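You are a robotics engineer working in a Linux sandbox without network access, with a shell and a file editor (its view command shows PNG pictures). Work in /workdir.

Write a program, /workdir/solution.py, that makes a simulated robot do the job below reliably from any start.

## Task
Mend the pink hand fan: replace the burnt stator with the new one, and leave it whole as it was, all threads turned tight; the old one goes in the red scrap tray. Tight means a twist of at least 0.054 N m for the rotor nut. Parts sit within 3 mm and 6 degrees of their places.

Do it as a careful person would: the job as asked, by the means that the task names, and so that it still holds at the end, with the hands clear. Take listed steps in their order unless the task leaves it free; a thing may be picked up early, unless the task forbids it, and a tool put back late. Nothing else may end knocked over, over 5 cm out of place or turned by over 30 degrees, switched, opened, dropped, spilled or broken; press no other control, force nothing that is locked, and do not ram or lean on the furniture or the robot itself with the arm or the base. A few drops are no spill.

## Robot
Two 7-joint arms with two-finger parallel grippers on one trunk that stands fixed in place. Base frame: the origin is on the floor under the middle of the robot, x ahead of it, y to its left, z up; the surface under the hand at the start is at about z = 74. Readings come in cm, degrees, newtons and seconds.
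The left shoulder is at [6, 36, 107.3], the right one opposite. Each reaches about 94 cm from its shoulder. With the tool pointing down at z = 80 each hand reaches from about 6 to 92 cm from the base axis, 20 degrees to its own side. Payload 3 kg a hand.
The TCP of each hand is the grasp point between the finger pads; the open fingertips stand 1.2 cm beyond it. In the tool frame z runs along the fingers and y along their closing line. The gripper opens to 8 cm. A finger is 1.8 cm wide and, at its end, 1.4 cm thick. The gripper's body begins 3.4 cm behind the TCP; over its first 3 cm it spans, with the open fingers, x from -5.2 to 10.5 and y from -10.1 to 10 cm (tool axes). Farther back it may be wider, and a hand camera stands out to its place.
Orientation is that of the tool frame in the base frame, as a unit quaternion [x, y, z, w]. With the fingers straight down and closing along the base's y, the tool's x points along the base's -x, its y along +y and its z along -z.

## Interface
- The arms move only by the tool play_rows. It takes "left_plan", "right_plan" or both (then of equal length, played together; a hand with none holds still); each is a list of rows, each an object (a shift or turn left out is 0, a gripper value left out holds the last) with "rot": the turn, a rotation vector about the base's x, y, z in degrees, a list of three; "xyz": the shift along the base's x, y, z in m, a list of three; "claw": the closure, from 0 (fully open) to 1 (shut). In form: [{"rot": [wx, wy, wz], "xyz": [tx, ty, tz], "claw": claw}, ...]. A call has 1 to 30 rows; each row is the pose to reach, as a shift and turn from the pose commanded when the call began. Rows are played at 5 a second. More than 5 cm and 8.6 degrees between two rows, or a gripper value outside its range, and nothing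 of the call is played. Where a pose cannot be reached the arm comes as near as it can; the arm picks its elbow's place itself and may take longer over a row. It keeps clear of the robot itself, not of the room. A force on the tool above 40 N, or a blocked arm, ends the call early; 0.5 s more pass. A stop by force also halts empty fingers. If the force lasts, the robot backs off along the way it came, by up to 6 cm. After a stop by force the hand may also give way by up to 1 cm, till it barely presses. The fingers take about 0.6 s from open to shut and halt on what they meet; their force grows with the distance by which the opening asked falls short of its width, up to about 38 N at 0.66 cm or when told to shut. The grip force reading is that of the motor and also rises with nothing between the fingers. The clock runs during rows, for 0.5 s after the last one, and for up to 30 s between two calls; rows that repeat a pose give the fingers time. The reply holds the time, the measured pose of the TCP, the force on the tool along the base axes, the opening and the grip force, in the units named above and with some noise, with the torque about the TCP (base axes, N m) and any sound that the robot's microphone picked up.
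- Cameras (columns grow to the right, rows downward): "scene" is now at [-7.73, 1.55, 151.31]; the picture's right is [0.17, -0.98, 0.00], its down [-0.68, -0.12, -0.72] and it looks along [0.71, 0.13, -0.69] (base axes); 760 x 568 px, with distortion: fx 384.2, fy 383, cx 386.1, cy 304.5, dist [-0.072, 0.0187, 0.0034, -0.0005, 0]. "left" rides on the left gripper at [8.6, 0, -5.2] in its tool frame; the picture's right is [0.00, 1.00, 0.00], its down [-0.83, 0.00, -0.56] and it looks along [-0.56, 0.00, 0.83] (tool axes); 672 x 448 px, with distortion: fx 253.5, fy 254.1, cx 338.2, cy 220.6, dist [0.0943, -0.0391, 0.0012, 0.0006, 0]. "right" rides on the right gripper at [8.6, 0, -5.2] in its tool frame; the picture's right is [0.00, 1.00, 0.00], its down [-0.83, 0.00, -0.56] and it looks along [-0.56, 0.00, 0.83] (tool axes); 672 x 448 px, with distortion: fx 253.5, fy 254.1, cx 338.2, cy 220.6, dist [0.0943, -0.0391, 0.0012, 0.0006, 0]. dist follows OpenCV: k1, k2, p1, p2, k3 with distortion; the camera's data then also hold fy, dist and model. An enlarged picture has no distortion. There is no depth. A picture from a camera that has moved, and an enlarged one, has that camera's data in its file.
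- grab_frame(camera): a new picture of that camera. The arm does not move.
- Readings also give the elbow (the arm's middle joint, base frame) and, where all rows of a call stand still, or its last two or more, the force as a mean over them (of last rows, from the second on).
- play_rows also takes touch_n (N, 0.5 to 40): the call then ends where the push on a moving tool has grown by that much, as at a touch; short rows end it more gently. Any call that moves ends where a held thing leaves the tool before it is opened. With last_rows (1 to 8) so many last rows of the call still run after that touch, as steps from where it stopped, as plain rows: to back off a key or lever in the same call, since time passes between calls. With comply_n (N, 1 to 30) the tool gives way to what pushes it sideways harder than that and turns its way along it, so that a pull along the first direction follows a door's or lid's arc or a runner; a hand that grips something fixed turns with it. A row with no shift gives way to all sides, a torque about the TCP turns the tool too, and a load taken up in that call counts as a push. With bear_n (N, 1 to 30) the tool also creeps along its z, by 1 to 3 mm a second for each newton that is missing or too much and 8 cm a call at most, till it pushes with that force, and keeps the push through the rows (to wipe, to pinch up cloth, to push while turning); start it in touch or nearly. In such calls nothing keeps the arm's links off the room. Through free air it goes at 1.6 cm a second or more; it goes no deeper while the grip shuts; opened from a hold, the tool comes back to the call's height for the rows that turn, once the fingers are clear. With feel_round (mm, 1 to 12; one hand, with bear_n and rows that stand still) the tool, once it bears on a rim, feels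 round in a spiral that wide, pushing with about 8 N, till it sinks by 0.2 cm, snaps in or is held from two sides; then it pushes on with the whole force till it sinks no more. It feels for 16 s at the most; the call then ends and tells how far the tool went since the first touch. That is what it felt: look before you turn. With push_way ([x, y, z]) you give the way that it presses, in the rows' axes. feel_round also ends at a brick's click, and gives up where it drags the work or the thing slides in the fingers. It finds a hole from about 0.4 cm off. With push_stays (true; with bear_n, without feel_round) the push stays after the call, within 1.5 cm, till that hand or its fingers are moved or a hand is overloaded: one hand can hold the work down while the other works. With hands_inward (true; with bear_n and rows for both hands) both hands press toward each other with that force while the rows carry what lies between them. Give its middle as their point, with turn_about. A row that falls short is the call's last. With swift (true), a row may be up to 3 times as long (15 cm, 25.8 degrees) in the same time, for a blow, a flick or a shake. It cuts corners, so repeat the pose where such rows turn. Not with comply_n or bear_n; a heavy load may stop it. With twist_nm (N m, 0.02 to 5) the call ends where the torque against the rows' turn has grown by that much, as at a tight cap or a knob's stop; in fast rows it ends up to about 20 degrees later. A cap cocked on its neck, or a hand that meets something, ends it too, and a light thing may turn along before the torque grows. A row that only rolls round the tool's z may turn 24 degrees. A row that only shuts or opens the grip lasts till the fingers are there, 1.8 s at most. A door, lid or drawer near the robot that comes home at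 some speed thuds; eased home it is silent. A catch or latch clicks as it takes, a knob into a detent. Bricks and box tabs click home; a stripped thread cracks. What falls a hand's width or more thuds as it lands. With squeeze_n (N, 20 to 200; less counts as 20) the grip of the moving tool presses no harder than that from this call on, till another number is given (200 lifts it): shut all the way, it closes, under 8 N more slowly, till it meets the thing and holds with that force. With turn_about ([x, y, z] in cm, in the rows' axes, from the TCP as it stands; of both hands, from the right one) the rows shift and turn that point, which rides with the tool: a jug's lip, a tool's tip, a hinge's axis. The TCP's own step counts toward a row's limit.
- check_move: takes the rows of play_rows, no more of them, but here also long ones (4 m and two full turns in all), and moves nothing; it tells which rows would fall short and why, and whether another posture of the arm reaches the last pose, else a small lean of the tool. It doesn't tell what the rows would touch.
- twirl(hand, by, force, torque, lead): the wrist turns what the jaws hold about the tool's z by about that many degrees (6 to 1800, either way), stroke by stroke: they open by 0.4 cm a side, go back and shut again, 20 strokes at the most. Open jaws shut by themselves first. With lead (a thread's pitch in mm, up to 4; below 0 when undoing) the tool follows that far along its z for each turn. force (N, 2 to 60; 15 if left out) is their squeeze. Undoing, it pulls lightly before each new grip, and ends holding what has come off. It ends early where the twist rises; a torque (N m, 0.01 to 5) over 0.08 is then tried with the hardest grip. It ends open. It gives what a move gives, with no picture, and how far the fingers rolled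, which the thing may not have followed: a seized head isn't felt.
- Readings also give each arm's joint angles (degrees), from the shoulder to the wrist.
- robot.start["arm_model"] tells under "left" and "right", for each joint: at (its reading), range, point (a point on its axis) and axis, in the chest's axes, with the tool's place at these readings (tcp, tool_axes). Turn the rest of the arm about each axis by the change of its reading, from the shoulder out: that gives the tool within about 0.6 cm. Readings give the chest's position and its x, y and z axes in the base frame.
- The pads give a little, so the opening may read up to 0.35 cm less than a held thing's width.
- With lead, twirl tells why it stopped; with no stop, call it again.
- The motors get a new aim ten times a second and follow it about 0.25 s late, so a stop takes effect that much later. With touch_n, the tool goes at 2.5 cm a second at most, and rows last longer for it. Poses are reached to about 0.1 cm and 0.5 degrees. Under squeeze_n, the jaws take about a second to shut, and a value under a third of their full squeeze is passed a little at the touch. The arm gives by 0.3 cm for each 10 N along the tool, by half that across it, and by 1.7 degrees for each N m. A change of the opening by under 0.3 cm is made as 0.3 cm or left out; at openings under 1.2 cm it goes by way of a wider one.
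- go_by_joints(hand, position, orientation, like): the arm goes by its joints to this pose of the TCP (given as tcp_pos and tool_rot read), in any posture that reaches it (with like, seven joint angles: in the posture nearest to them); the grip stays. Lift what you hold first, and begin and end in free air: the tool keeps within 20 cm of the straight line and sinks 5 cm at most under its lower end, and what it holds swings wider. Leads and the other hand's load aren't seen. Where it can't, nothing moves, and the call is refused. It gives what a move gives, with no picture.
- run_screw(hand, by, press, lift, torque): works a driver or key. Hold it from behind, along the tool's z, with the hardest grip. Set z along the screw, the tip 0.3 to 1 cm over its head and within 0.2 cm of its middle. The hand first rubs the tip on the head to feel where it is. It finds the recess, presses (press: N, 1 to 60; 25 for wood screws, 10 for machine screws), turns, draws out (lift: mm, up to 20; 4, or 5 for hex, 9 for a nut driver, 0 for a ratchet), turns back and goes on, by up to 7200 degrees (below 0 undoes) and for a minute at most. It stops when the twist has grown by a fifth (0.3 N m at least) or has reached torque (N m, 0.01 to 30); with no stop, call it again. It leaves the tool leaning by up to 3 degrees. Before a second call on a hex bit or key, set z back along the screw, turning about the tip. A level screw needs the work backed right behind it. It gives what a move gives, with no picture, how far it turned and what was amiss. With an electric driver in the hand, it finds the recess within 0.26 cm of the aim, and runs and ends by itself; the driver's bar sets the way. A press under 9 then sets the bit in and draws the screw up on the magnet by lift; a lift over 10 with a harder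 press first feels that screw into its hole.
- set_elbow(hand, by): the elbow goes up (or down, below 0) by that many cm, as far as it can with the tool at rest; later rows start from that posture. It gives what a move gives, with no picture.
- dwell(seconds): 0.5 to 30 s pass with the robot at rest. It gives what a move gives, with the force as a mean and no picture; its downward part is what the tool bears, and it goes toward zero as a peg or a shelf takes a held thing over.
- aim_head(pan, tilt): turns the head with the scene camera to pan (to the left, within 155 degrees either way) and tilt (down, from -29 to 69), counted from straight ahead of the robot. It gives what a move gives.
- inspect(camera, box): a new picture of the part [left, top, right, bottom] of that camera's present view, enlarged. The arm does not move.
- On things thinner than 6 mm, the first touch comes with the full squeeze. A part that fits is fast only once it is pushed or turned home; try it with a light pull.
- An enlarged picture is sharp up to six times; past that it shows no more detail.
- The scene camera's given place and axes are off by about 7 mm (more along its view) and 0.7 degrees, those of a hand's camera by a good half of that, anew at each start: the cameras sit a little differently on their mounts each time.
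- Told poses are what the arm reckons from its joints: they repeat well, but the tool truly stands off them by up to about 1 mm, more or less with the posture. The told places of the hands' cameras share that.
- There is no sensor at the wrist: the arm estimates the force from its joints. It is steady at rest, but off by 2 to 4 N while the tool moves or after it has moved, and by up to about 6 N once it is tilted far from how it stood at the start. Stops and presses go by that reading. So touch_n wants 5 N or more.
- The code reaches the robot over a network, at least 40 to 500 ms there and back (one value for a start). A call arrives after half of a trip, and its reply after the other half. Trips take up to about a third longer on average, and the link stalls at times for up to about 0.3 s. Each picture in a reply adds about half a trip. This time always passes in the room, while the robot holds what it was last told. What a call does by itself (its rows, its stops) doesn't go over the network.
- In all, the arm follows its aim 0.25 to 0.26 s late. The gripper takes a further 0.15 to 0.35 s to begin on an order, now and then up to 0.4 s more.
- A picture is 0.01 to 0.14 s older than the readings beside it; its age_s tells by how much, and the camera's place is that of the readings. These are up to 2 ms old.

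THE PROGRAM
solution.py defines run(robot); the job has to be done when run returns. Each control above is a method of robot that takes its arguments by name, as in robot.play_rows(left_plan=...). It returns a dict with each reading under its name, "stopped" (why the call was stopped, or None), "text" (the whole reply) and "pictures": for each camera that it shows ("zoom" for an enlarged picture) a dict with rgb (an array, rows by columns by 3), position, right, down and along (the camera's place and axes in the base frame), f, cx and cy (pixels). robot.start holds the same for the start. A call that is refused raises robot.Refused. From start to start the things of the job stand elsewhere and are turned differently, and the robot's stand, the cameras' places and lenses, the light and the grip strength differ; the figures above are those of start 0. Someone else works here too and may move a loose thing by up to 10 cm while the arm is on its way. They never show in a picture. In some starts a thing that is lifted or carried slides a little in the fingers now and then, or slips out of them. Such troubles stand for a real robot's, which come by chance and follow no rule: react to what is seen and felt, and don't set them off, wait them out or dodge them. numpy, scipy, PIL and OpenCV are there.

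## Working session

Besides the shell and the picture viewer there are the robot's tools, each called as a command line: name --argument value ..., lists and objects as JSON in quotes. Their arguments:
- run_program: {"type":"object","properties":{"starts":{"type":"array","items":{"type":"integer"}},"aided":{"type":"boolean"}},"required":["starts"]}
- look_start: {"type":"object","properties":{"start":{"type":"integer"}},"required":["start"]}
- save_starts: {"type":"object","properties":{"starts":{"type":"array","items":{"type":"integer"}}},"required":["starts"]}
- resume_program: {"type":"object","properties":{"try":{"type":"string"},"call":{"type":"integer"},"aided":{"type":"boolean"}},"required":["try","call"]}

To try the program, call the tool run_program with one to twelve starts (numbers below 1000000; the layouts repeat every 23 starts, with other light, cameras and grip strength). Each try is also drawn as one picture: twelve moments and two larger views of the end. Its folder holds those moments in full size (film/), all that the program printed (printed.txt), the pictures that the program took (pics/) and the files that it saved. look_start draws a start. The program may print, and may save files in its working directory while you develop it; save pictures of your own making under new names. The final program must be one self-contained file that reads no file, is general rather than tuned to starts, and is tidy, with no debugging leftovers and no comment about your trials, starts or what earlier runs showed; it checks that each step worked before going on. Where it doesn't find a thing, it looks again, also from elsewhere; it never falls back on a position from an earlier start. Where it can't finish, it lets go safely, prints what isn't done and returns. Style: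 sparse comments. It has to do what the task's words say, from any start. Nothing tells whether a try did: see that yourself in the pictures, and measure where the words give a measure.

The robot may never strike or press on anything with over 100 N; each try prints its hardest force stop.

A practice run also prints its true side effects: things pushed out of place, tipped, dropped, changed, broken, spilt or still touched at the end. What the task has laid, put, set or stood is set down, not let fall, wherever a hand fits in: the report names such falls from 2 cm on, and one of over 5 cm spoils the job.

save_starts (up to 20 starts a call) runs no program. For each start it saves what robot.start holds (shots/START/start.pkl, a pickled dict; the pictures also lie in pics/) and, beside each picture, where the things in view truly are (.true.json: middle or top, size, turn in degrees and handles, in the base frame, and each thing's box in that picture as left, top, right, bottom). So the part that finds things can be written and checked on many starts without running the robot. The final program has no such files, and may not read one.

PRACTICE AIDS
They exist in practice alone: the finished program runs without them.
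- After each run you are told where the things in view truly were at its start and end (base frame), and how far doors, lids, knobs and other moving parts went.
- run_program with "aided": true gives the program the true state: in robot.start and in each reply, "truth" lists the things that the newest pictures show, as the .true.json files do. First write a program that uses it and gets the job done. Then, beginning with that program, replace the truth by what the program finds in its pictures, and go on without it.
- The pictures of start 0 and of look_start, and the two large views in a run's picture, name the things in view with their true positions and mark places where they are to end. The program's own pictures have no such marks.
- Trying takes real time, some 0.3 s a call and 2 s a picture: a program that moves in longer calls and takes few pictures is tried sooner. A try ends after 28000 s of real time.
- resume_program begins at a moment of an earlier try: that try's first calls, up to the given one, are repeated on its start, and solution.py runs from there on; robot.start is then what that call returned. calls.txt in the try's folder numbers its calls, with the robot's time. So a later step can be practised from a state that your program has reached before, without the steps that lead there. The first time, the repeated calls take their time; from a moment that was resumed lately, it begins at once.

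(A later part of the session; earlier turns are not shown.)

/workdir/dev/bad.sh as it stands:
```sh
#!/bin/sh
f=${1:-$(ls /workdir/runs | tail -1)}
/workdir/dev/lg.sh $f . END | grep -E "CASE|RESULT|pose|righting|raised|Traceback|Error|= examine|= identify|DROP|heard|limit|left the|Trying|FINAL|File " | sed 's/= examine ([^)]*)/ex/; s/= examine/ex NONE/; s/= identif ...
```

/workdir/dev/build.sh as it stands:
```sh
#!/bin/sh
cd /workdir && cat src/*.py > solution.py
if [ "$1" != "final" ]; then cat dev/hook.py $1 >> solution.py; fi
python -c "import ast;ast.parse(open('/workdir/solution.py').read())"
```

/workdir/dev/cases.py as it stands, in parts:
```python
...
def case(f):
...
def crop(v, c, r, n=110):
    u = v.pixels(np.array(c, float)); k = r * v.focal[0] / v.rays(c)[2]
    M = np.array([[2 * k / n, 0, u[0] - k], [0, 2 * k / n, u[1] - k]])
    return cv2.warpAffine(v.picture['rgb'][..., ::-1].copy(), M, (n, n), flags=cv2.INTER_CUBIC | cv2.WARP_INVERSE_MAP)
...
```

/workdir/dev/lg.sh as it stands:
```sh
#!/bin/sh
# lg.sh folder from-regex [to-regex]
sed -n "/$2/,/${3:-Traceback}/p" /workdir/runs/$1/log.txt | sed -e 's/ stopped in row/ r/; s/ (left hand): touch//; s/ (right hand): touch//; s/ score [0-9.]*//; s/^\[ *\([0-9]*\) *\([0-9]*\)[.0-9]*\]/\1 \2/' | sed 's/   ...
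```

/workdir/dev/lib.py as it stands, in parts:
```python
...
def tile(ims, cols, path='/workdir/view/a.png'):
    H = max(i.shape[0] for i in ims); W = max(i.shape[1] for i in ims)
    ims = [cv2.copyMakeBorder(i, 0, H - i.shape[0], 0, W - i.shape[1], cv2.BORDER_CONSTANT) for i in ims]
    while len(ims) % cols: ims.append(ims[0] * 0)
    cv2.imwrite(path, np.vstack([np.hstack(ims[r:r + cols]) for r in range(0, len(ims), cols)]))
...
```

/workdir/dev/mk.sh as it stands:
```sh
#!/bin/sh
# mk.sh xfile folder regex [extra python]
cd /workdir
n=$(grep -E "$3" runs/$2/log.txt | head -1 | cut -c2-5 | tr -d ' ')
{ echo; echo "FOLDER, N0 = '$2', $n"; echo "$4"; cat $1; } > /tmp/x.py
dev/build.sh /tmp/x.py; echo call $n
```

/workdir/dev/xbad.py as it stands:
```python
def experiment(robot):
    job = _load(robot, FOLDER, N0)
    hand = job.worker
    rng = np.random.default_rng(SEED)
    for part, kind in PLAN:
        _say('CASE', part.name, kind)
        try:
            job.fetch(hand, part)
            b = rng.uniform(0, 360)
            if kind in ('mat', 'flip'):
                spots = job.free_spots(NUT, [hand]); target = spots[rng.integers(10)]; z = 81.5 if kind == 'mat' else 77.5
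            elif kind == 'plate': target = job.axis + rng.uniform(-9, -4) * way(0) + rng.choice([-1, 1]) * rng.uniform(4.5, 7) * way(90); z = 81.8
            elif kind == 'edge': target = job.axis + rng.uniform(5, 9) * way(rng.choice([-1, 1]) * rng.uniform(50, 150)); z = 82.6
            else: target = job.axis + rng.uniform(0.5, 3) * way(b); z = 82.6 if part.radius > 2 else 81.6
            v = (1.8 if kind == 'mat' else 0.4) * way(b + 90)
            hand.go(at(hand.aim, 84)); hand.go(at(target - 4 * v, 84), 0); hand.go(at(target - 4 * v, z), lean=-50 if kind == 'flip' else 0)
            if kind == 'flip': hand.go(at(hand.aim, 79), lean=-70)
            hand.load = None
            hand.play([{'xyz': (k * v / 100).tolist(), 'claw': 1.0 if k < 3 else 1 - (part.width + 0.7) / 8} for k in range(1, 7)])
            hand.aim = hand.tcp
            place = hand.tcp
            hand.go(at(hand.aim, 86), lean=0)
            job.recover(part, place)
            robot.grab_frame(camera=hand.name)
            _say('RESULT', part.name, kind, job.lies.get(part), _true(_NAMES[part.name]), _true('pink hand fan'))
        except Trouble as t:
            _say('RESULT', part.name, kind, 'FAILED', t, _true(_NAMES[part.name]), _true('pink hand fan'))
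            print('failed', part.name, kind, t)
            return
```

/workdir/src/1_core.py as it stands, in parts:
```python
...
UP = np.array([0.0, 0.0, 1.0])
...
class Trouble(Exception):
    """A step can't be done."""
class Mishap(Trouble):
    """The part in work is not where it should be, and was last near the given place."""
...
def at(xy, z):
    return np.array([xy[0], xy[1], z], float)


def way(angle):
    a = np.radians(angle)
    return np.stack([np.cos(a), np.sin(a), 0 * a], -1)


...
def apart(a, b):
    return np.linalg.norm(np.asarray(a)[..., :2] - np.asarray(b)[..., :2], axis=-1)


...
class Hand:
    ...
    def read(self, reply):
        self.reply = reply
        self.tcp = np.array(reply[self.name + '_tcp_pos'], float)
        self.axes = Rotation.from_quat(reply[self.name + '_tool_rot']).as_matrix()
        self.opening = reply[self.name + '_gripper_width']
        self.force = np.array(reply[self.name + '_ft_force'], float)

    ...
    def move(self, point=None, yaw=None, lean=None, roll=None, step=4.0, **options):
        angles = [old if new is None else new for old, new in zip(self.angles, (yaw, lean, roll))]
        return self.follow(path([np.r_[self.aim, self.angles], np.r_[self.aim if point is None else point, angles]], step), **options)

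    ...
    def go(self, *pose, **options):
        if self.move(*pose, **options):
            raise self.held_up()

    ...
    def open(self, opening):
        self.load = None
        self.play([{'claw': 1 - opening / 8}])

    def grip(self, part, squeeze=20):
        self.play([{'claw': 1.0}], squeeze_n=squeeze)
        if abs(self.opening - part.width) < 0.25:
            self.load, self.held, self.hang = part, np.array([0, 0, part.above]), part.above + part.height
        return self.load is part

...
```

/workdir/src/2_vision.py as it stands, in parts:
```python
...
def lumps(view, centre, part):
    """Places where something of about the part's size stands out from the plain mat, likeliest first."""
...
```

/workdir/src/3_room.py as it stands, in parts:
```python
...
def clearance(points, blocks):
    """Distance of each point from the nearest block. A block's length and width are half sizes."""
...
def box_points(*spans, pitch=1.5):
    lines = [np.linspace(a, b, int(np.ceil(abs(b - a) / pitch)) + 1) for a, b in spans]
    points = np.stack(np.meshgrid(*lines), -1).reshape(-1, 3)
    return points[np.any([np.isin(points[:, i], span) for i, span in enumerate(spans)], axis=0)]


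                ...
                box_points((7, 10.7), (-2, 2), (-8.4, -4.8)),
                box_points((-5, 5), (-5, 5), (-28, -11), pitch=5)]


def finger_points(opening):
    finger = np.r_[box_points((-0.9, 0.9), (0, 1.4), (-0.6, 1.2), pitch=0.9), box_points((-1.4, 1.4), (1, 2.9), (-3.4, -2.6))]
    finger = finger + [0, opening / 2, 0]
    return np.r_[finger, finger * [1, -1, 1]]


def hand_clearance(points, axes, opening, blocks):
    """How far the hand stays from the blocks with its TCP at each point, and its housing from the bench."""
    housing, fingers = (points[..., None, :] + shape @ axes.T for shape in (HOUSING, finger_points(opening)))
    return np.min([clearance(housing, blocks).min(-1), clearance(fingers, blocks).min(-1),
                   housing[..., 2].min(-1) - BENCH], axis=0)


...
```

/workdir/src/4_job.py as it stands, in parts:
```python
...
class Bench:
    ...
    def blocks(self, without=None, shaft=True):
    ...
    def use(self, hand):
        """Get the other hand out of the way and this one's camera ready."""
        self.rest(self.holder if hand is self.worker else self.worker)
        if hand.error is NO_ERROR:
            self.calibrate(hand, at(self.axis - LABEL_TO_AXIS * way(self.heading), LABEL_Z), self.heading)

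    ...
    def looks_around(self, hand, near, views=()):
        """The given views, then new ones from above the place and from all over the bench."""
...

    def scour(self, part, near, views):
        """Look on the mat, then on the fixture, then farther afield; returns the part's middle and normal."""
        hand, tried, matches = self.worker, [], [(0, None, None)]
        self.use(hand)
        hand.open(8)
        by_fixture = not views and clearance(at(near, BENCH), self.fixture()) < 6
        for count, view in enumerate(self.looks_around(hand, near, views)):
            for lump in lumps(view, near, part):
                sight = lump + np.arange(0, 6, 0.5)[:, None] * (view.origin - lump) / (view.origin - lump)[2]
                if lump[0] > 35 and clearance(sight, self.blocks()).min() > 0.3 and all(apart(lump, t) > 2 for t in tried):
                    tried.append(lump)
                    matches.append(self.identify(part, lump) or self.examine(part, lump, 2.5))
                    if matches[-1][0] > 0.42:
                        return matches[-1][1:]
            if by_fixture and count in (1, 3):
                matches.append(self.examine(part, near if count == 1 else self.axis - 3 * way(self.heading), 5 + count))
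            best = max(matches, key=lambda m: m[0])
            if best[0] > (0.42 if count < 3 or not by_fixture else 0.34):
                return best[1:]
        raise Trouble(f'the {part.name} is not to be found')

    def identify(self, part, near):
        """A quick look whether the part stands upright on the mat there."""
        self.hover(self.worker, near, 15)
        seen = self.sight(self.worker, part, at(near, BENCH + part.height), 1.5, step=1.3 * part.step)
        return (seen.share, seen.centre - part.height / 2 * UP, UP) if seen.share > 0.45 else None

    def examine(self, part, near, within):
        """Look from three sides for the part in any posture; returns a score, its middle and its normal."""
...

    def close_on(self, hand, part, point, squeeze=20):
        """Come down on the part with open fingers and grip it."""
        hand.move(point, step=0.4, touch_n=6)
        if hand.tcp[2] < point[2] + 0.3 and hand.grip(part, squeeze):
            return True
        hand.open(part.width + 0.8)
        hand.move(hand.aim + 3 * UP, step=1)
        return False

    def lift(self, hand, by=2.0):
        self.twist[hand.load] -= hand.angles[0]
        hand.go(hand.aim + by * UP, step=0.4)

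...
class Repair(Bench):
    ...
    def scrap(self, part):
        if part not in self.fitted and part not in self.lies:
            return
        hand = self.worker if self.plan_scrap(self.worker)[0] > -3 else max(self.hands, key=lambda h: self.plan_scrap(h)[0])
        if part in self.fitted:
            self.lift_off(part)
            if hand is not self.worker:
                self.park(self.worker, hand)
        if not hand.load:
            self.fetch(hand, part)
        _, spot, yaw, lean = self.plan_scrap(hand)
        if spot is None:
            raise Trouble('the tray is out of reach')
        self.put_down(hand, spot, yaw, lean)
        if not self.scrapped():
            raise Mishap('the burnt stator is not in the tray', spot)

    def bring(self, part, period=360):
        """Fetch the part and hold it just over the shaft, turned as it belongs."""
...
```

```bash
cd /workdir && dev/bad.sh; dev/lg.sh 043_start137 "CASE nut" END | tail -20
```

```text
130 0 CASE guard edge
149 316 id true [65.7 -4.1 76.4] yaw -54.0 tilt 7
155 327 pose 0.14 [55.78 21.51 75.98] tilt 79 to -33
155 327 ex true [65.7 -4.1 76.4] yaw -54.0 tilt 7
161 346 pose 0.55 [65.83 -4.01 75.38] tilt 6 to -82
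161 346 ex true [65.7 -4.1 76.4] yaw -54.0 tilt 7
161 346 righting left (-0.94, [65.84 -4.08 76.93], -81.95, 0, 6.31)
161 346 righting right (-0.94, [65.85 -4.16 76.92], 98.05, 5, -1.31)
176 394 id OK true [71.1 31.8 76. ] yaw -54.0 tilt 0
177 394 RESULT guard edge [71.16 31.83 75.91] true [71.1 31.8 76. ] yaw -54.0 tilt 0 true [64.9 5.8 79.6] yaw -91.0 tilt 0
177 394 CASE rotor basket
200 441 pose 0.43 [70.55 7.14 79.82] tilt 7 to -155
200 441 ex true [70.6 7. 80.9] yaw -106.0 tilt 7
200 441 righting left (-0.95, [70.47 7.1 81.39], 24.99, 0, -7.25)
200 441 righting right (-0.95, [70.47 7.1 81.39], 24.99, 0, -7.25)
216 485 id true [53.2 21.7 76. ] yaw -107.0 tilt 0
222 496 pose 0.49 [53.07 21.79 74.94] tilt 1 to 17
222 496 ex true [53.2 21.7 76. ] yaw -107.0 tilt 0
223 496 RESULT rotor basket [53.08 21.79 75.91] true [53.2 21.7 76. ] yaw -107.0 tilt 0 true [64.9 5.9 79.6] yaw -91.0 tilt 0
223 496 CASE nut flip
234 525 RESULT nut flip FAILED the left hand was held up: out of reach true [58.5 -6.6 78.6] yaw 45.0 tilt 39 true [64.9 5.9 79.6] yaw -91.0 tilt 0
234 525 FINAL front gua [ 2.1 26. 75. ] 37 t0 | rotor nut [-10.5 -12.4 78.1] 136 t39 | white rot [-15.8 15.9 75. ] -16 t0 | burnt sta [ -2.5 -24.9 74.9] -29 t0 | new stat
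223 496 CASE nut flip
223 496 fetch left nut
223 496 pick left nut 30.26 0
227 512 = sight <[71.07 19.82 75.02] share 0.76> nut true [71.1 19.8 75. ] yaw 67.0 tilt 0
234 525 RESULT nut flip FAILED the left hand was held up: out of reach true [58.5 -6.6 78.6] yaw 45.0 tilt 39 true [64.9 5.9 79.6] yaw -91.0 tilt 0
234 525 FINAL front gua [ 2.1 26. 75. ] 37 t0 | rotor nut [-10.5 -12.4 78.1] 136 t39 | white rot [-15.8 15.9 75. ] -16 t0 | burnt sta [ -2.5 -24.9 74.9] -29 t0 | new stato [-21. -0.3 74.6] 267 t0
234 525 END
```

```bash
cd /workdir && python - <<'EOF'
s = open('dev/xbad.py').read()
s = s.replace("""            hand.go(at(hand.aim, 84)); hand.go(at(target - 4 * v, 84), 0); hand.go(at(target - 4 * v, z), lean=-50 if kind == 'flip' else 0)
            if kind == 'flip': hand.go(at(hand.aim, 79), lean=-70)
""", """            if kind == 'flip': target = np.array([58., 20., 0]) + rng.uniform(-3, 3, 3); z = rng.uniform(79, 82)
            hand.go(at(hand.aim, 84)); hand.go(at(target - 4 * v, 84), 0); hand.move(at(target - 4 * v, z), lean=rng.uniform(50, 75) if kind == 'flip' else 0)
""").replace("hand.go(at(hand.aim, 86), lean=0)", "hand.move(at(hand.aim, 86), lean=0)")
open('dev/xbad.py', 'w').write(s)
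EOF
dev/mk.sh dev/xbad.py 037_start137 "fit new stator" "SEED=4; PLAN=[(NUT,'flip'),(NEW,'flip'),(NUT,'flip'),(NEW,'flip'),(NUT,'plate'),(NEW,'plate'),(NEW,'basket')]"
```

```text
call 130
```

resume_program --try "037_start137" --call 130 --aided true

```text
start 137: the program ran to its end; ended at 790 s after 204 calls; force stops 0; side effects: none; picture: runs/044_start137/film.png
truly, at the start (base frame, cm): new stator middle [48.0, 5.5, 74.6], turned 176.0 degrees; white rotor middle [69.2, 6.0, 77.8], turned -90.0 degrees; front guard middle [69.0, 6.0, 79.6], turned -90.0 degrees; rework scrap top [67.0, -19.0, 74.4], turned -90.0 degrees; red scrap tray middle [67.0, -19.0, 75.5], turned -90.0 degrees; spare part peg middle [63.0, 23.0, 74.6], turned -90.0 degrees; pink hand fan middle [64.8, 6.0, 77.2], turned -90.0 degrees
truly, at the end (base frame, cm): new stator middle [62.2, 21.1, 75.1], turned 15.0 degrees; white rotor middle [51.6, 23.9, 75.0], turned -85.0 degrees; rotor nut middle [58.2, 22.7, 74.5], turned 36.0 degrees; front guard middle [73.0, 29.8, 75.0], turned -91.0 degrees; burnt stator middle [66.5, -19.1, 74.9], turned -120.0 degrees; rework scrap top [67.0, -19.0, 74.4], turned -90.0 degrees; red scrap tray middle [67.0, -19.0, 75.5], turned -90.0 degrees; pink hand fan middle [64.9, 5.9, 77.2], turned -90.0 degrees
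failed new stator flip the new stator is not to be found
```

```bash
cd /workdir && dev/bad.sh
```

```text
130 0 CASE nut flip
147 309 id true [66.6 16.5 75. ] yaw 105.0 tilt 180
153 320 pose 0.56 [66.65 16.51 74.48] tilt 178 to 176
153 320 ex true [66.6 16.5 75. ] yaw 105.0 tilt 180
153 320 righting left (-8.58, [66.65 16.52 75.69], -43.95, 30, -50.00)
153 320 righting right (-8.84, [66.74 16.46 75.68], -33.95, 25, -50.00)
167 366 id true [56.9 29.9 75.5] yaw 76.0 tilt 90
173 378 pose 0.47 [56.88 29.89 74.96] tilt 88 to 167
173 378 ex true [56.9 29.9 75.5] yaw 76.0 tilt 90
173 378 righting left (-1.88, [57.14 29.83 75.69], -12.67, 30, -50.00)
173 378 righting right (-2.92, [57.15 29.88 75.69], -2.67, 30, -50.00)
188 422 id OK true [56.5 29.9 75. ] yaw 32.0 tilt 0
189 422 RESULT nut flip [56.49 29.84 75.01] true [56.5 29.9 75. ] yaw 32.0 tilt 0 true [64.9 5.8 79.6] yaw -91.0 tilt 0
189 422 CASE new stator flip
206 453 id true [59.5 14.9 75.05] yaw -76.0 tilt 180
212 464 pose 0.57 [59.58 14.96 74.49] tilt 177 to 22
212 464 ex true [59.5 14.9 75.05] yaw -76.0 tilt 180
212 464 righting left (-8.74, [59.58 14.96 75.7 ], -98.15, 30, -50.00)
212 464 righting right (-10.10, [59.57 14.96 75.7 ], 111.85, -30, 30)
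226 512 id OK true [77.5 19.6 75.15] yaw 16.0 tilt 0
227 512 RESULT new stator flip [77.53 19.61 75.04] true [77.5 19.6 75.15] yaw 16.0 tilt 0 true [64.9 5.9 79.6] yaw -90.0 tilt 0
227 512 CASE nut flip
244 541 id true [58.2 22.7 75. ] yaw 36.0 tilt 0
250 552 pose 0.29 [48.67 24.85 74.42] tilt 18 to 63
250 552 ex true [58.2 22.7 75. ] yaw 36.0 tilt 0
252 564 id true [58.2 22.7 75. ] yaw 36.0 tilt 0
258 575 pose 0.29 [51.53 26.9 74.39] tilt 22 to -22
258 575 ex true [58.2 22.7 75. ] yaw 36.0 tilt 0
260 586 id OK true [58.2 22.7 75. ] yaw 36.0 tilt 0
261 586 RESULT nut flip [58.28 22.69 75.01] true [58.2 22.7 75. ] yaw 36.0 tilt 0 true [64.9 5.9 79.6] yaw -90.0 tilt 0
261 586 CASE new stator flip
280 627 id true [62.2 21.1 75.65] yaw 15.0 tilt 0
286 638 pose 0.22 [49.3 25.54 75.19] tilt 58 to 133
286 638 ex true [62.2 21.1 75.65] yaw 15.0 tilt 0
296 676 id true [62.2 21.1 75.65] yaw 15.0 tilt 0
302 687 pose 0.22 [49.24 21.85 74.47] tilt 81 to -143
302 687 ex true [62.2 21.1 75.65] yaw 15.0 tilt 0
308 711 id true [62.2 21.1 75.65] yaw 15.0 tilt 0
314 722 pose 0.23 [70.55 0.77 78.55] tilt 73 to -90
314 722 ex true [62.2 21.1 75.65] yaw 15.0 tilt 0
320 747 id true [62.2 21.1 75.65] yaw 15.0 tilt 0
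326 759 pose 0.21 [49.22 21.86 74.5 ] tilt 83 to -142
326 759 ex true [62.2 21.1 75.65] yaw 15.0 tilt 0
334 789 raised Trouble the new stator is not to be found
334 789 RESULT new stator flip FAILED the new stator is not to be found true [62.2 21.1 75.65] yaw 15.0 tilt 0 true [64.9 5.9 79.6] yaw -90.0 tilt 0
334 789 FINAL front gua [ 3.9 23.9 75. ] -1 t0 | rotor nut [-10.9 16.8 74.5] 126 t0 | white rot [-17.5 18. 75. ] 5 t0 | burnt sta [ -2.6 -25. 74.9] -30 t0 | new stato [-6
```

```bash
cd /workdir && cat > dev/sub.py <<'EOF'
def sub(f, a, b):
    f = '/workdir/' + f
    s = open(f).read(); assert s.count(a) == 1, (f, a, s.count(a)); open(f, 'w').write(s.replace(a, b))
def between(f, a, b, new):
    f = '/workdir/' + f
    s = open(f).read(); i = s.index(a); j = s.index(b, i); open(f, 'w').write(s[:i] + new + s[j:])
EOF
python - <<'EOF'
exec(open('/workdir/dev/sub.py').read())
between('src/4_job.py', '    def scour(', '    def identify(', '''    def scour(self, part, near, views):
        """Look on the mat, then on the things about, then farther afield; returns the part's middle and normal."""
        hand, tried, matches = self.worker, [], [(0, None, None)]
        self.use(hand)
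        hand.open(8)
        for count, view in enumerate(self.looks_around(hand, near, views), start=-len(views)):
            for lump in lumps(view, near, part):
                sight = lump + np.arange(0, 6, 0.5)[:, None] * (view.origin - lump) / (view.origin - lump)[2]
                if lump[0] > 35 and clearance(sight, self.blocks()).min() > 0.7 and all(apart(lump, t) > 2 for t in tried):
                    tried.append(lump)
                    matches.append(self.identify(part, lump) or self.examine(part, lump, 2.5))
                    if matches[-1][0] > 0.42:
                        return matches[-1][1:]
            if not views and count in (1, 3):
                matches.append(self.examine(part, near if count == 1 else self.axis - 3 * way(self.heading), 5 + count))
            best = max(matches, key=lambda m: m[0])
            if best[0] > (0.42 if views or count < 3 else 0.34):
                return best[1:]
        raise Trouble(f'the {part.name} is not to be found')

''')
sub('src/4_job.py', ", start=-len(views))", ")")
sub('src/4_job.py', '''            raise Mishap('the burnt stator is not in the tray', spot)
''', '''            raise Mishap('the burnt stator is not in the tray', spot)
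        self.lies[part] = spot
''')
EOF
dev/mk.sh dev/xbad.py 037_start137 "fit new stator" "SEED=5; PLAN=[(NUT,'plate'),(NEW,'plate'),(ROTOR,'edge'),(GUARD,'basket'),(NEW,'basket'),(NUT,'basket')]"
```

```text
call 130
```

resume_program --try "037_start137" --call 130 --aided true

```text
start 137: the program ran to its end; ended at 827 s after 220 calls; force stops 0; side effects: none; picture: runs/045_start137/film.png
truly, at the start (base frame, cm): new stator middle [48.0, 5.5, 74.6], turned 176.0 degrees; white rotor middle [69.2, 6.0, 77.8], turned -90.0 degrees; front guard middle [69.0, 6.0, 79.6], turned -90.0 degrees; rework scrap top [67.0, -19.0, 74.4], turned -90.0 degrees; red scrap tray middle [67.0, -19.0, 75.5], turned -90.0 degrees; spare part peg middle [63.0, 23.0, 74.6], turned -90.0 degrees; pink hand fan middle [64.8, 6.0, 77.2], turned -90.0 degrees
truly, at the end (base frame, cm): new stator middle [71.5, 4.6, 76.6], turned 178.0 degrees; white rotor middle [53.2, 21.7, 75.0], turned -122.0 degrees; rotor nut middle [71.1, 19.7, 74.5], turned 37.0 degrees; front guard middle [71.1, 31.7, 75.0], turned -76.0 degrees; burnt stator middle [66.5, -19.1, 74.9], turned -120.0 degrees; rework scrap top [67.0, -19.0, 74.4], turned -90.0 degrees; pink hand fan middle [65.0, 5.7, 77.4], turned -93.0 degrees; leaflet middle [94.9, 7.2, 87.3], turned -82.0 degrees; spare part peg middle [63.0, 23.0, 74.6], turned -90.0 degrees; red scrap tray middle [67.0, -19.0, 75.5], turned -90.0 degrees
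failed new stator basket the new stator lies where the fingers cannot get at it
```

```bash
cd /workdir && dev/bad.sh
```

```text
130 0 CASE nut plate
153 324 pose 0.45 [63.74 0.49 75.25] tilt 2 to 97
153 324 ex true [63.7 0.4 75.8] yaw 37.0 tilt 0
153 324 righting left (-1.12, [63.74 0.49 76.3 ], -102.60, 0, -1.51)
153 324 righting right (-1.12, [63.74 0.49 76.3 ], 77.40, 0, 1.51)
167 377 id OK true [71.1 19.7 75. ] yaw 37.0 tilt 0
168 377 RESULT nut plate [71.13 19.79 75. ] true [71.1 19.7 75. ] yaw 37.0 tilt 0 true [64.9 5.8 79.6] yaw -91.0 tilt 0
168 377 CASE new stator plate
187 416 id true [62.7 10.5 75.95] yaw 177.0 tilt 0
193 427 pose 0.26 [62.85 10.9 75.09] tilt 33 to 164
193 427 ex true [62.7 10.5 75.95] yaw 177.0 tilt 0
199 446 pose 0.53 [62.76 10.51 75.26] tilt 1 to -145
199 446 ex true [62.7 10.5 75.95] yaw 177.0 tilt 0
199 446 righting left (-1.27, [62.68 10.8 76.31], -75.10, 0, 0.24)
199 446 righting right (-1.27, [62.68 10.8 76.31], 104.90, 0, -0.24)
213 495 id OK true [59. -8.5 75.15] yaw 177.0 tilt 0
214 495 RESULT new stator plate [59.15 -8.42 75.04] true [59. -8.5 75.15] yaw 177.0 tilt 0 true [64.9 5.8 79.6] yaw -91.0 tilt 0
214 495 CASE rotor edge
233 533 id true [66.5 -2.2 76.5] yaw -124.0 tilt 13
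239 544 pose 0.51 [66.46 -2.04 75.51] tilt 13 to -93
239 544 ex true [66.5 -2.2 76.5] yaw -124.0 tilt 13
239 544 righting left (-0.99, [66.44 -2.27 77.07], -93.21, -5, 8.18)
239 544 righting right (-0.99, [66.44 -2.27 77.07], 86.79, 5, -8.18)
254 588 id true [53.2 21.7 76. ] yaw -122.0 tilt 0
260 599 pose 0.49 [53.11 21.84 74.9 ] tilt 1 to -2
260 599 ex true [53.2 21.7 76. ] yaw -122.0 tilt 0
261 599 RESULT rotor edge [53.13 21.84 75.88] true [53.2 21.7 76. ] yaw -122.0 tilt 0 true [64.9 5.8 79.6] yaw -91.0 tilt 0
261 599 CASE guard basket
285 653 pose 0.49 [69.75 7.43 79.97] tilt 0 to 0
285 653 ex true [69.7 7.3 81. ] yaw -91.0 tilt 0
285 653 righting left (-0.90, [69.75 7.43 81.52], -200.00, 0, 0.00)
285 653 righting right (-0.90, [69.75 7.43 81.52], -50.00, 0, 0.00)
301 700 id OK true [71.1 31.7 76. ] yaw -76.0 tilt 0
302 700 RESULT guard basket [71.1 31.77 75.91] true [71.1 31.7 76. ] yaw -76.0 tilt 0 true [64.9 5.8 79.6] yaw -91.0 tilt 0
302 700 CASE new stator basket
321 739 id true [71.4 5.1 76.75] yaw -179.0 tilt 9
327 750 pose 0.26 [76.51 6. 76.44] tilt 107 to -3
327 750 ex true [71.4 5.1 76.75] yaw -179.0 tilt 9
333 770 pose 0.48 [71.42 5.21 76.18] tilt 9 to 176
333 770 ex true [71.4 5.1 76.75] yaw -179.0 tilt 9
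333 770 righting left (-3.18, [70.84 5.35 76.88], -14.33, 0, -8.61)
333 770 righting right (-3.18, [70.84 5.35 76.88], -14.33, 0, -8.61)
350 826 pose 0.48 [71.55 4.7 76.54] tilt 18 to 150
350 826 ex true [71.5 4.6 77.15] yaw 178.0 tilt 12
350 826 righting left (-inf, None, 0, 0, 0)
350 826 righting right (-inf, None, 0, 0, 0)
350 826 raised Trouble the new stator lies where the fingers cannot get at it
350 826 RESULT new stator basket FAILED the new stator lies where the fingers cannot get at it true [71.5 4.6 77.15] yaw 178.0 tilt 12 true [65. 5.7 79.8] yaw -93.0 tilt 
350 826 FINAL front gua [ 2. 26.2 75. ] 17 t0 | rotor nut [ 2. 14.2 74.5] 130 t0 | white rot [-15.9 16.2 75. ] -29 t0 | burnt sta [ -2.6 -24.6 74.9] -27 t0 | new stato [ 
```

```bash
cd /workdir && dev/lg.sh 045_start137 "righting right (-3.18" END | head -30; python - <<'EOF'
__name__ = 'x'
exec(open('/workdir/dev/cases.py').read())
ims = []
for f in ('pose333', 'pose350'):
    c = case(f'/workdir/runs/045_start137/{f}.pkl')
    ims += [crop(v, at(c['axis'], 77.5), 5.5, 420) for v in c['views']]
tile(ims, 3)
EOF
```

```text
333 770 righting right (-3.18, [70.84 5.35 76.88], -14.33, 0, -8.61)
337 797 ! r 9 [70.86, 5.33, 79.4] [1.0, 1.8, -0.8]
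339 800 = set_upright [71.42 5.21 76.18] 
339 800 scour new stator [71.42 5.21 76.18] ()
344 810 examine new stator [71.42 5.21 76.18] 6
350 826 pose 0.48 [71.55 4.7 76.54] tilt 18 to 150
350 826 = examine (0.48, [71.55 4.7 76.54], [-0.27 0.15 0.95]) true [71.5 4.6 77.15] yaw 178.0 tilt 12
350 826 = scour ([71.55 4.7 76.54], [-0.27 0.15 0.95]) 
350 826 set_upright new stator [71.55 4.7 76.54] [-0.27 0.15 0.95]
350 826 righting left (-inf, None, 0, 0, 0)
350 826 righting right (-inf, None, 0, 0, 0)
350 826 raised Trouble the new stator lies where the fingers cannot get at it
350 826 RESULT new stator basket FAILED the new stator lies where the fingers cannot get at it true [71.5 4.6 77.15] yaw 178.0 tilt 12 true [65. 5.7 79.8] yaw -93.0 tilt 8
350 826 FINAL front gua [ 2. 26.2 75. ] 17 t0 | rotor nut [ 2. 14.2 74.5] 130 t0 | white rot [-15.9 16.2 75. ] -29 t0 | burnt sta [ -2.6 -24.6 74.9] -27 t0 | new stato [ 2.4 -0.9 76.6] 271 t12
350 826 END
```

View /workdir/view/a.png

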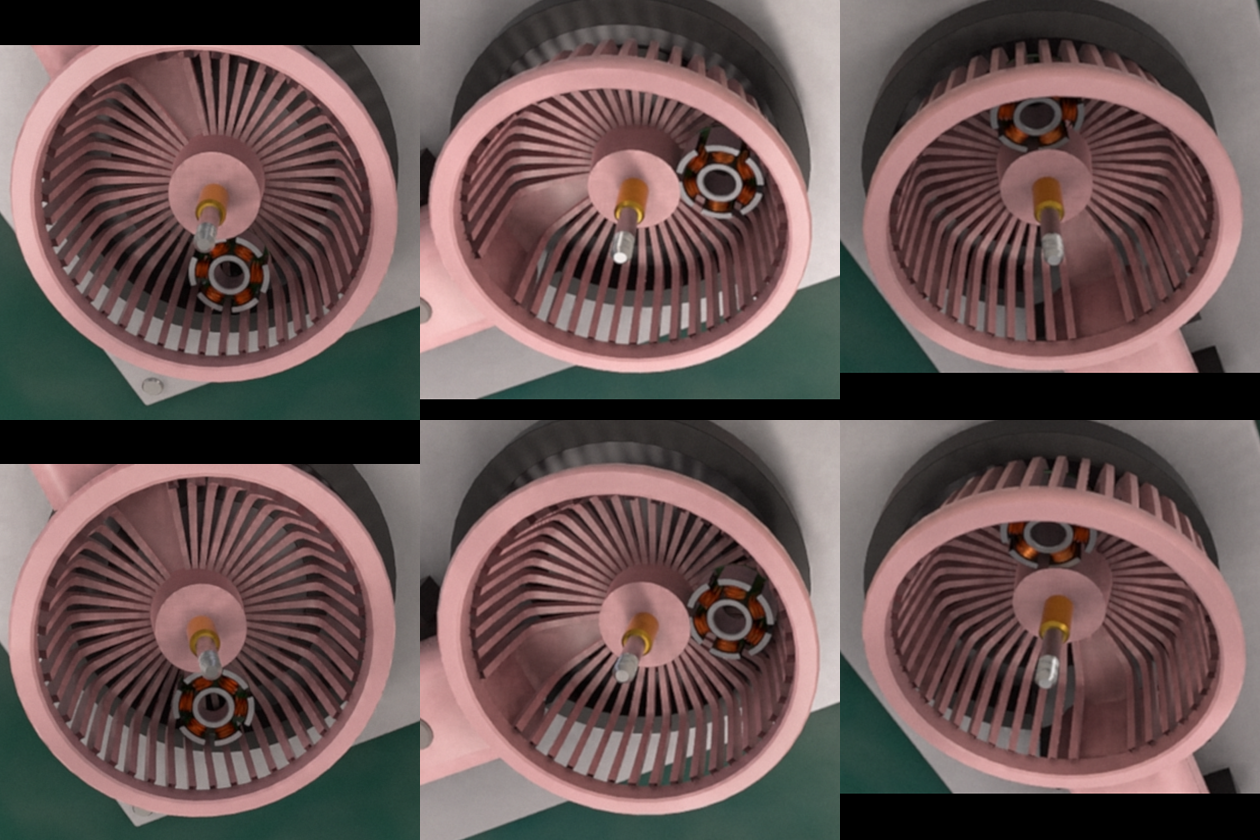

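```bash
cd /workdir && python - <<'EOF'
exec(open('/workdir/dev/sub.py').read())
between('src/3_room.py', 'def finger_points(', 'def hand_clearance', '''FINGER = np.r_[box_points((-0.9, 0.9), (0, 1.4), (-0.6, 1.2), pitch=0.9), box_points((-1, 1), (0.5, 2.1), (-1.6, -1.6)),
               box_points((-1.4, 1.4), (1, 2.9), (-3.4, -2.6))]


def finger_points(opening):
    finger = FINGER + [0, opening / 2, 0]
    return np.r_[finger, finger * [1, -1, 1]]


''')
sub('src/3_room.py', '''pitch=5)]


FINGER''', '''pitch=5)]
FINGER''')
between('src/4_job.py', '    def close_on(', '    def lift(', '''    def close_on(self, hand, part, point, squeeze=20):
        """Come down on the part with open fingers and grip it."""
        hand.move(point, step=0.4, touch_n=6)
        opening = hand.opening
        if hand.tcp[2] < point[2] + 0.3:
            if hand.grip(part, squeeze):
                return True
            hand.open(opening)
        hand.move(hand.aim + 3 * UP, step=1)
        return False

''')
EOF
dev/build.sh dev/xdrop.py; cp -r src dev/src_v3a
```

```text
(no output)
```

run_program --starts '[138,139,140,141,142,143]' --aided true

```text
start 138: the program ran to its end; ended at 537 s after 188 calls; force stops 0; side effects: none; picture: runs/046_start138/film.png
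truly, at the start (base frame, cm): new stator middle [55.9, 39.3, 74.6], turned -10.0 degrees; white rotor middle [74.2, 16.0, 77.8], turned -90.0 degrees; front guard middle [74.0, 16.0, 79.6], turned -90.0 degrees; rework scrap top [72.0, -9.0, 74.4], turned -90.0 degrees; red scrap tray middle [72.0, -9.0, 75.5], turned -90.0 degrees; spare part peg middle [68.0, 33.0, 74.6], turned -90.0 degrees; pink hand fan middle [69.9, 16.0, 77.2], turned -90.0 degrees
truly, at the end (base frame, cm): new stator middle [55.9, 39.3, 74.6], turned -10.0 degrees; white rotor middle [74.2, 15.9, 77.8], turned -91.0 degrees; front guard middle [54.1, 30.0, 75.0], turned -83.0 degrees; rework scrap top [72.0, -9.0, 74.4], turned -90.0 degrees; spare part peg middle [68.0, 33.0, 74.6], turned -90.0 degrees
Trying again: the guard slipped out of the fingers.
Trying again: the nut slipped out of the fingers.
Stopped: the nut is not to be found. Not done: take off the nut; take off the rotor; scrap the burnt stator; fit the new stator; fit the rotor; screw on the nut; tighten the nut; snap on the guard.

start 139: the program ran to its end; ended at 1390 s after 469 calls; force stops 0; side effects: none; picture: runs/046_start139/film.png
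truly, at the start (base frame, cm): new stator middle [51.5, 24.5, 74.6], turned -130.0 degrees; white rotor middle [69.2, 6.0, 77.8], turned -90.0 degrees; front guard middle [69.0, 6.0, 79.6], turned -90.0 degrees; rework scrap top [67.0, -19.0, 74.4], turned -90.0 degrees; spare part peg middle [63.0, 23.0, 74.6], turned -90.0 degrees; pink hand fan middle [64.8, 6.0, 77.2], turned -90.0 degrees; red scrap tray middle [67.0, -19.0, 75.5], turned -90.0 degrees; leaflet middle [90.9, 12.8, 87.3], turned -88.0 degrees
truly, at the end (base frame, cm): new stator middle [51.5, 24.5, 74.6], turned -130.0 degrees; white rotor middle [69.1, 31.9, 75.0], turned -95.0 degrees; rotor nut middle [55.0, 17.9, 74.5], turned 82.0 degrees; front guard middle [69.7, 17.1, 75.2], turned -90.0 degrees; burnt stator middle [69.0, -4.6, 75.2], turned -105.0 degrees; rework scrap top [67.0, -19.0, 74.4], turned -91.0 degrees; spare part peg middle [63.0, 23.0, 74.6], turned -90.0 degrees; red scrap tray middle [67.0, -19.0, 75.5], turned -91.0 degrees
Trying again: the guard slipped out of the fingers.
Trying again: the rotor slipped out of the fingers.
Trying again: the burnt stator slipped out of the fingers.
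Stopped: the burnt stator will not stand upright. Not done: scrap the burnt stator; fit the new stator; fit the rotor; screw on the nut; tighten the nut; snap on the guard.

start 140: the program ran to its end; ended at 681 s after 338 calls; force stops 0; side effects: none; picture: runs/046_start140/film.png
truly, at the start (base frame, cm): new stator middle [89.5, 10.0, 74.6], turned -126.0 degrees; white rotor middle [79.2, 16.0, 77.8], turned -90.0 degrees; front guard middle [79.0, 16.0, 79.6], turned -90.0 degrees; rework scrap top [77.0, -9.0, 74.4], turned -90.0 degrees; spare part peg middle [73.0, 33.0, 74.6], turned -90.0 degrees; red scrap tray middle [77.0, -9.0, 75.5], turned -90.0 degrees; pink hand fan middle [74.9, 16.0, 77.2], turned -90.0 degrees
truly, at the end (base frame, cm): new stator middle [79.0, 16.0, 77.2], turned -150.0 degrees; white rotor middle [78.2, 30.3, 75.2], turned -79.0 degrees; rotor nut middle [67.9, 5.4, 74.5], turned 92.0 degrees; front guard middle [61.1, 32.0, 75.0], turned -89.0 degrees; burnt stator middle [77.4, -6.4, 74.9], turned -71.0 degrees; rework scrap top [77.0, -9.0, 74.4], turned -90.0 degrees; spare part peg middle [73.0, 33.0, 74.6], turned -90.0 degrees
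Trying again: the guard slipped out of the fingers.
Trying again: the nut slipped out of the fingers.
Trying again: the rotor slipped out of the fingers.
Trying again: the burnt stator slipped out of the fingers.
Trying again: the new stator slipped out of the fingers.
Trying again: the new stator slipped out of the fingers.
Trying again: the rotor slipped out of the fingers.
Stopped: the rotor could not be picked up. Not done: fit the rotor; screw on the nut; tighten the nut; snap on the guard.

start 141: the program ran to its end; ended at 714 s after 260 calls; force stops 0; side effects: rework fan was pushed out of place; picture: runs/046_start141/film.png
truly, at the start (base frame, cm): new stator middle [81.6, 7.2, 74.6], turned -165.0 degrees; white rotor middle [79.2, -4.0, 77.8], turned -90.0 degrees; front guard middle [79.0, -4.0, 79.6], turned -90.0 degrees; rework scrap top [77.0, -29.0, 74.4], turned -90.0 degrees; spare part peg middle [73.0, 13.0, 74.6], turned -90.0 degrees; red scrap tray middle [77.0, -29.0, 75.5], turned -90.0 degrees; pink hand fan middle [74.8, -4.0, 77.2], turned -90.0 degrees
truly, at the end (base frame, cm): new stator middle [81.6, 7.2, 74.6], turned -165.0 degrees; white rotor middle [59.2, 9.8, 75.0], turned -90.0 degrees; rotor nut middle [65.0, -24.2, 74.5], turned 69.0 degrees; front guard middle [68.1, -15.5, 75.1], turned -90.0 degrees; burnt stator middle [59.2, -18.2, 76.5], turned -90.0 degrees; rework scrap top [77.0, -29.0, 74.4], turned -90.0 degrees; pink hand fan middle [55.1, -18.2, 76.1], turned -90.0 degrees
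Trying again: the guard slipped out of the fingers.
Trying again: the nut slipped out of the fingers.
Trying again: the burnt stator slipped out of the fingers.
Stopped: the burnt stator is not to be found. Not done: scrap the burnt stator; fit the new stator; fit the rotor; screw on the nut; tighten the nut; snap on the guard.

start 142: the program ran to its end; ended at 847 s after 423 calls; force stops 0; side effects: none; picture: runs/046_start142/film.png
truly, at the start (base frame, cm): new stator middle [71.0, -6.4, 74.6], turned 40.0 degrees; white rotor middle [69.2, 6.0, 77.8], turned -90.0 degrees; front guard middle [69.0, 6.0, 79.6], turned -90.0 degrees; rework scrap top [67.0, -19.0, 74.4], turned -90.0 degrees; spare part peg middle [63.0, 23.0, 74.6], turned -90.0 degrees; pink hand fan middle [64.8, 6.0, 77.2], turned -90.0 degrees; red scrap tray middle [67.0, -19.0, 75.5], turned -90.0 degrees; leaflet middle [92.3, 11.1, 87.3], turned -92.0 degrees
truly, at the end (base frame, cm): white rotor middle [69.0, 5.9, 77.8], turned -91.0 degrees; rotor nut middle [68.8, 5.9, 79.4], turned 119.0 degrees; front guard middle [68.8, 5.9, 79.6], turned -89.0 degrees; burnt stator middle [66.6, -17.9, 74.9], turned -105.0 degrees; rework scrap top [67.0, -19.0, 74.4], turned -90.0 degrees; spare part peg middle [63.0, 23.0, 74.6], turned -90.0 degrees; red scrap tray middle [67.0, -19.0, 75.5], turned -90.0 degrees
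Trying again: the rotor slipped out of the fingers.
Trying again: the burnt stator slipped out of the fingers.
Trying again: the new stator slipped out of the fingers.
Trying again: the rotor slipped out of the fingers.
Trying again: the nut slipped out of the fingers.
Trying again: the guard slipped out of the fingers.
The fan is mended.

start 143: the program ran to its end; ended at 674 s after 284 calls; force stops 0; side effects: none; picture: runs/046_start143/film.png
truly, at the start (base frame, cm): new stator middle [46.8, 23.4, 74.6], turned 37.0 degrees; white rotor middle [69.2, 6.0, 77.8], turned -90.0 degrees; front guard middle [69.0, 6.0, 79.6], turned -90.0 degrees; rework scrap top [67.0, -19.0, 74.4], turned -90.0 degrees; red scrap tray middle [67.0, -19.0, 75.5], turned -90.0 degrees; pink hand fan middle [64.8, 6.0, 77.2], turned -90.0 degrees; spare part peg middle [63.0, 23.0, 74.6], turned -90.0 degrees
truly, at the end (base frame, cm): new stator middle [68.9, 6.0, 77.2], turned 89.0 degrees; white rotor middle [69.4, 15.2, 75.8], turned -43.0 degrees; rotor nut middle [55.1, 20.0, 74.5], turned 80.0 degrees; front guard middle [73.9, 17.9, 75.0], turned -93.0 degrees; burnt stator middle [66.5, -18.8, 74.9], turned -104.0 degrees; rework scrap top [67.0, -19.0, 74.4], turned -90.0 degrees; spare part peg middle [63.0, 23.0, 74.6], turned -90.0 degrees; red scrap tray middle [67.0, -19.0, 75.5], turned -90.0 degrees
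Trying again: the guard slipped out of the fingers.
Trying again: the rotor slipped out of the fingers.
Trying again: the new stator slipped out of the fingers.
Trying again: the rotor slipped out of the fingers.
Stopped: the rotor is not to be found. Not done: fit the rotor; screw on the nut; tighten the nut; snap on the guard.
```

```bash
cd /workdir && for s in 138 141; do echo "=== $s"; dev/bad.sh 046_start$s 150 | tail -32; done
```

```text
=== 138
22 42 id OK true [55.9 39.3 75.15] yaw -10.0 tilt 0
37 86 ! ['heard: pop'] [74.02, 16.11, 81.85] [0.0, -0.5, 0.1]
56 130 DROP guard hand [64.85 22.48 82.43] true [66.9 24.4 76.6] yaw -83.0 tilt 9
56 130 raised Mishap the guard slipped out of the fingers
68 159 pose 0.53 [66.91 24.43 75.44] tilt 9 to 98
68 159 ex true [66.9 24.4 76.6] yaw -83.0 tilt 9
68 159 righting left (-0.96, [66.9 24.53 76.98], -81.75, 0, -9.20)
68 159 righting right (-4.24, [66.96 24.61 77.28], 228.25, -25, -30.94)
83 207 id OK true [54.1 30. 76. ] yaw -83.0 tilt 0
128 319 DROP nut hand [75.05 25.08 79.06] true [76.3 17.8 78. ] yaw 115.0 tilt 23
128 319 raised Mishap the nut slipped out of the fingers
140 351 pose 0.34 [69.77 23.53 74.7 ] tilt 70 to -94
140 351 ex true [76.3 17.8 78. ] yaw 115.0 tilt 23
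146 384 id true [76.3 17.8 78. ] yaw 115.0 tilt 23
152 396 pose 0.28 [73.68 23.42 76.05] tilt 76 to -96
152 396 ex true [76.3 17.8 78. ] yaw 115.0 tilt 23
158 419 pose 0.31 [77.46 18.23 77.49] tilt 83 to -146
158 419 ex true [76.3 17.8 78. ] yaw 115.0 tilt 23
162 450 id true [76.3 17.8 78. ] yaw 115.0 tilt 23
168 463 pose 0.06 [43.04 24.8 75.03] tilt 112 to -15
168 463 ex true [76.3 17.8 78. ] yaw 115.0 tilt 23
186 527 raised Trouble the nut is not to be found
188 536 FINAL front gua [-20. 14.1 75. ] 7 t0 | rotor nut [ 2.2 1.9 77.5] 205 t23 | white rot [ 0.1 0. 77.8] -1 t1 | new stato [-18.2 23.4 74.6] 80 t0
=== 141
68 148 ex true [ 68.1 -15.4 76.2] yaw -91.0 tilt 3
114 259 DROP nut hand [ 68.23 -19.56 78.65] true [ 71.3 -15.2 76. ] yaw 70.0 tilt 4
114 259 raised Mishap the nut slipped out of the fingers
126 293 pose 0.47 [ 71.44 -15.29 75.47] tilt 4 to -121
126 293 ex true [ 71.3 -15.2 76. ] yaw 70.0 tilt 4
126 293 righting left (-4.04, [ 71.74 -15.35 76.64], -191.31, -15, -13.76)
126 293 righting right (-2.76, [ 71.44 -15.29 76.52], 38.69, 0, -3.41)
140 346 id OK true [ 65. -24.2 75. ] yaw 69.0 tilt 0
161 388 DROP burnt stator hand [78.68 -8.1 82.29] true [79. -4.2 77.75] yaw -91.0 tilt 0
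161 388 raised Mishap the burnt stator slipped out of the fingers
176 423 pose 0.49 [79.05 -4.33 77.13] tilt 2 to 82
176 423 ex true [79. -4.2 77.75] yaw -91.0 tilt 0
176 423 righting left (-1.00, [79.14 -4.47 77.69], -58.43, 15, 13.20)
176 423 righting right (-0.52, [79.05 -4.33 77.63], 81.57, 0, 2.35)
192 481 id true [ 59.2 -18.2 77.05] yaw -90.0 tilt 5
198 493 pose 0.25 [ 47.47 -19.54 75.16] tilt 86 to -93
198 493 ex true [ 59.2 -18.2 77.05] yaw -90.0 tilt 5
204 515 pose 0.31 [ 59.32 -18.13 75.91] tilt 13 to -33
204 515 ex true [ 59.2 -18.2 77.05] yaw -90.0 tilt 5
208 533 id true [ 59.2 -18.2 77.05] yaw -90.0 tilt 5
214 545 pose 0.27 [ 49.63 -18.67 75.97] tilt 75 to 97
214 545 ex true [ 59.2 -18.2 77.05] yaw -90.0 tilt 5
222 569 pose 0.33 [76.88 -1.03 76.11] tilt 112 to -64
222 569 ex true [ 59.2 -18.2 77.05] yaw -90.0 tilt 5
232 621 id true [ 59.2 -18.2 77.05] yaw -90.0 tilt 5
238 633 pose 0.25 [ 48.08 -19.55 75.1 ] tilt 91 to -90
238 633 ex true [ 59.2 -18.2 77.05] yaw -90.0 tilt 5
244 659 id true [ 59.2 -18.2 77.05] yaw -90.0 tilt 5
250 671 pose 0.22 [73.75 3.51 73.93] tilt 99 to -88
250 671 ex true [ 59.2 -18.2 77.05] yaw -90.0 tilt 5
258 704 raised Trouble the burnt stator is not to be found
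260 713 FINAL front gua [ 8.8 2.7 75.1] 0 t3 | rotor nut [ 5.8 -6. 74.5] 159 t0 | white rot [-0. 28. 75.] 0 t0 | burnt sta [-0. 0. 76.5] 0 t5 | new st
```

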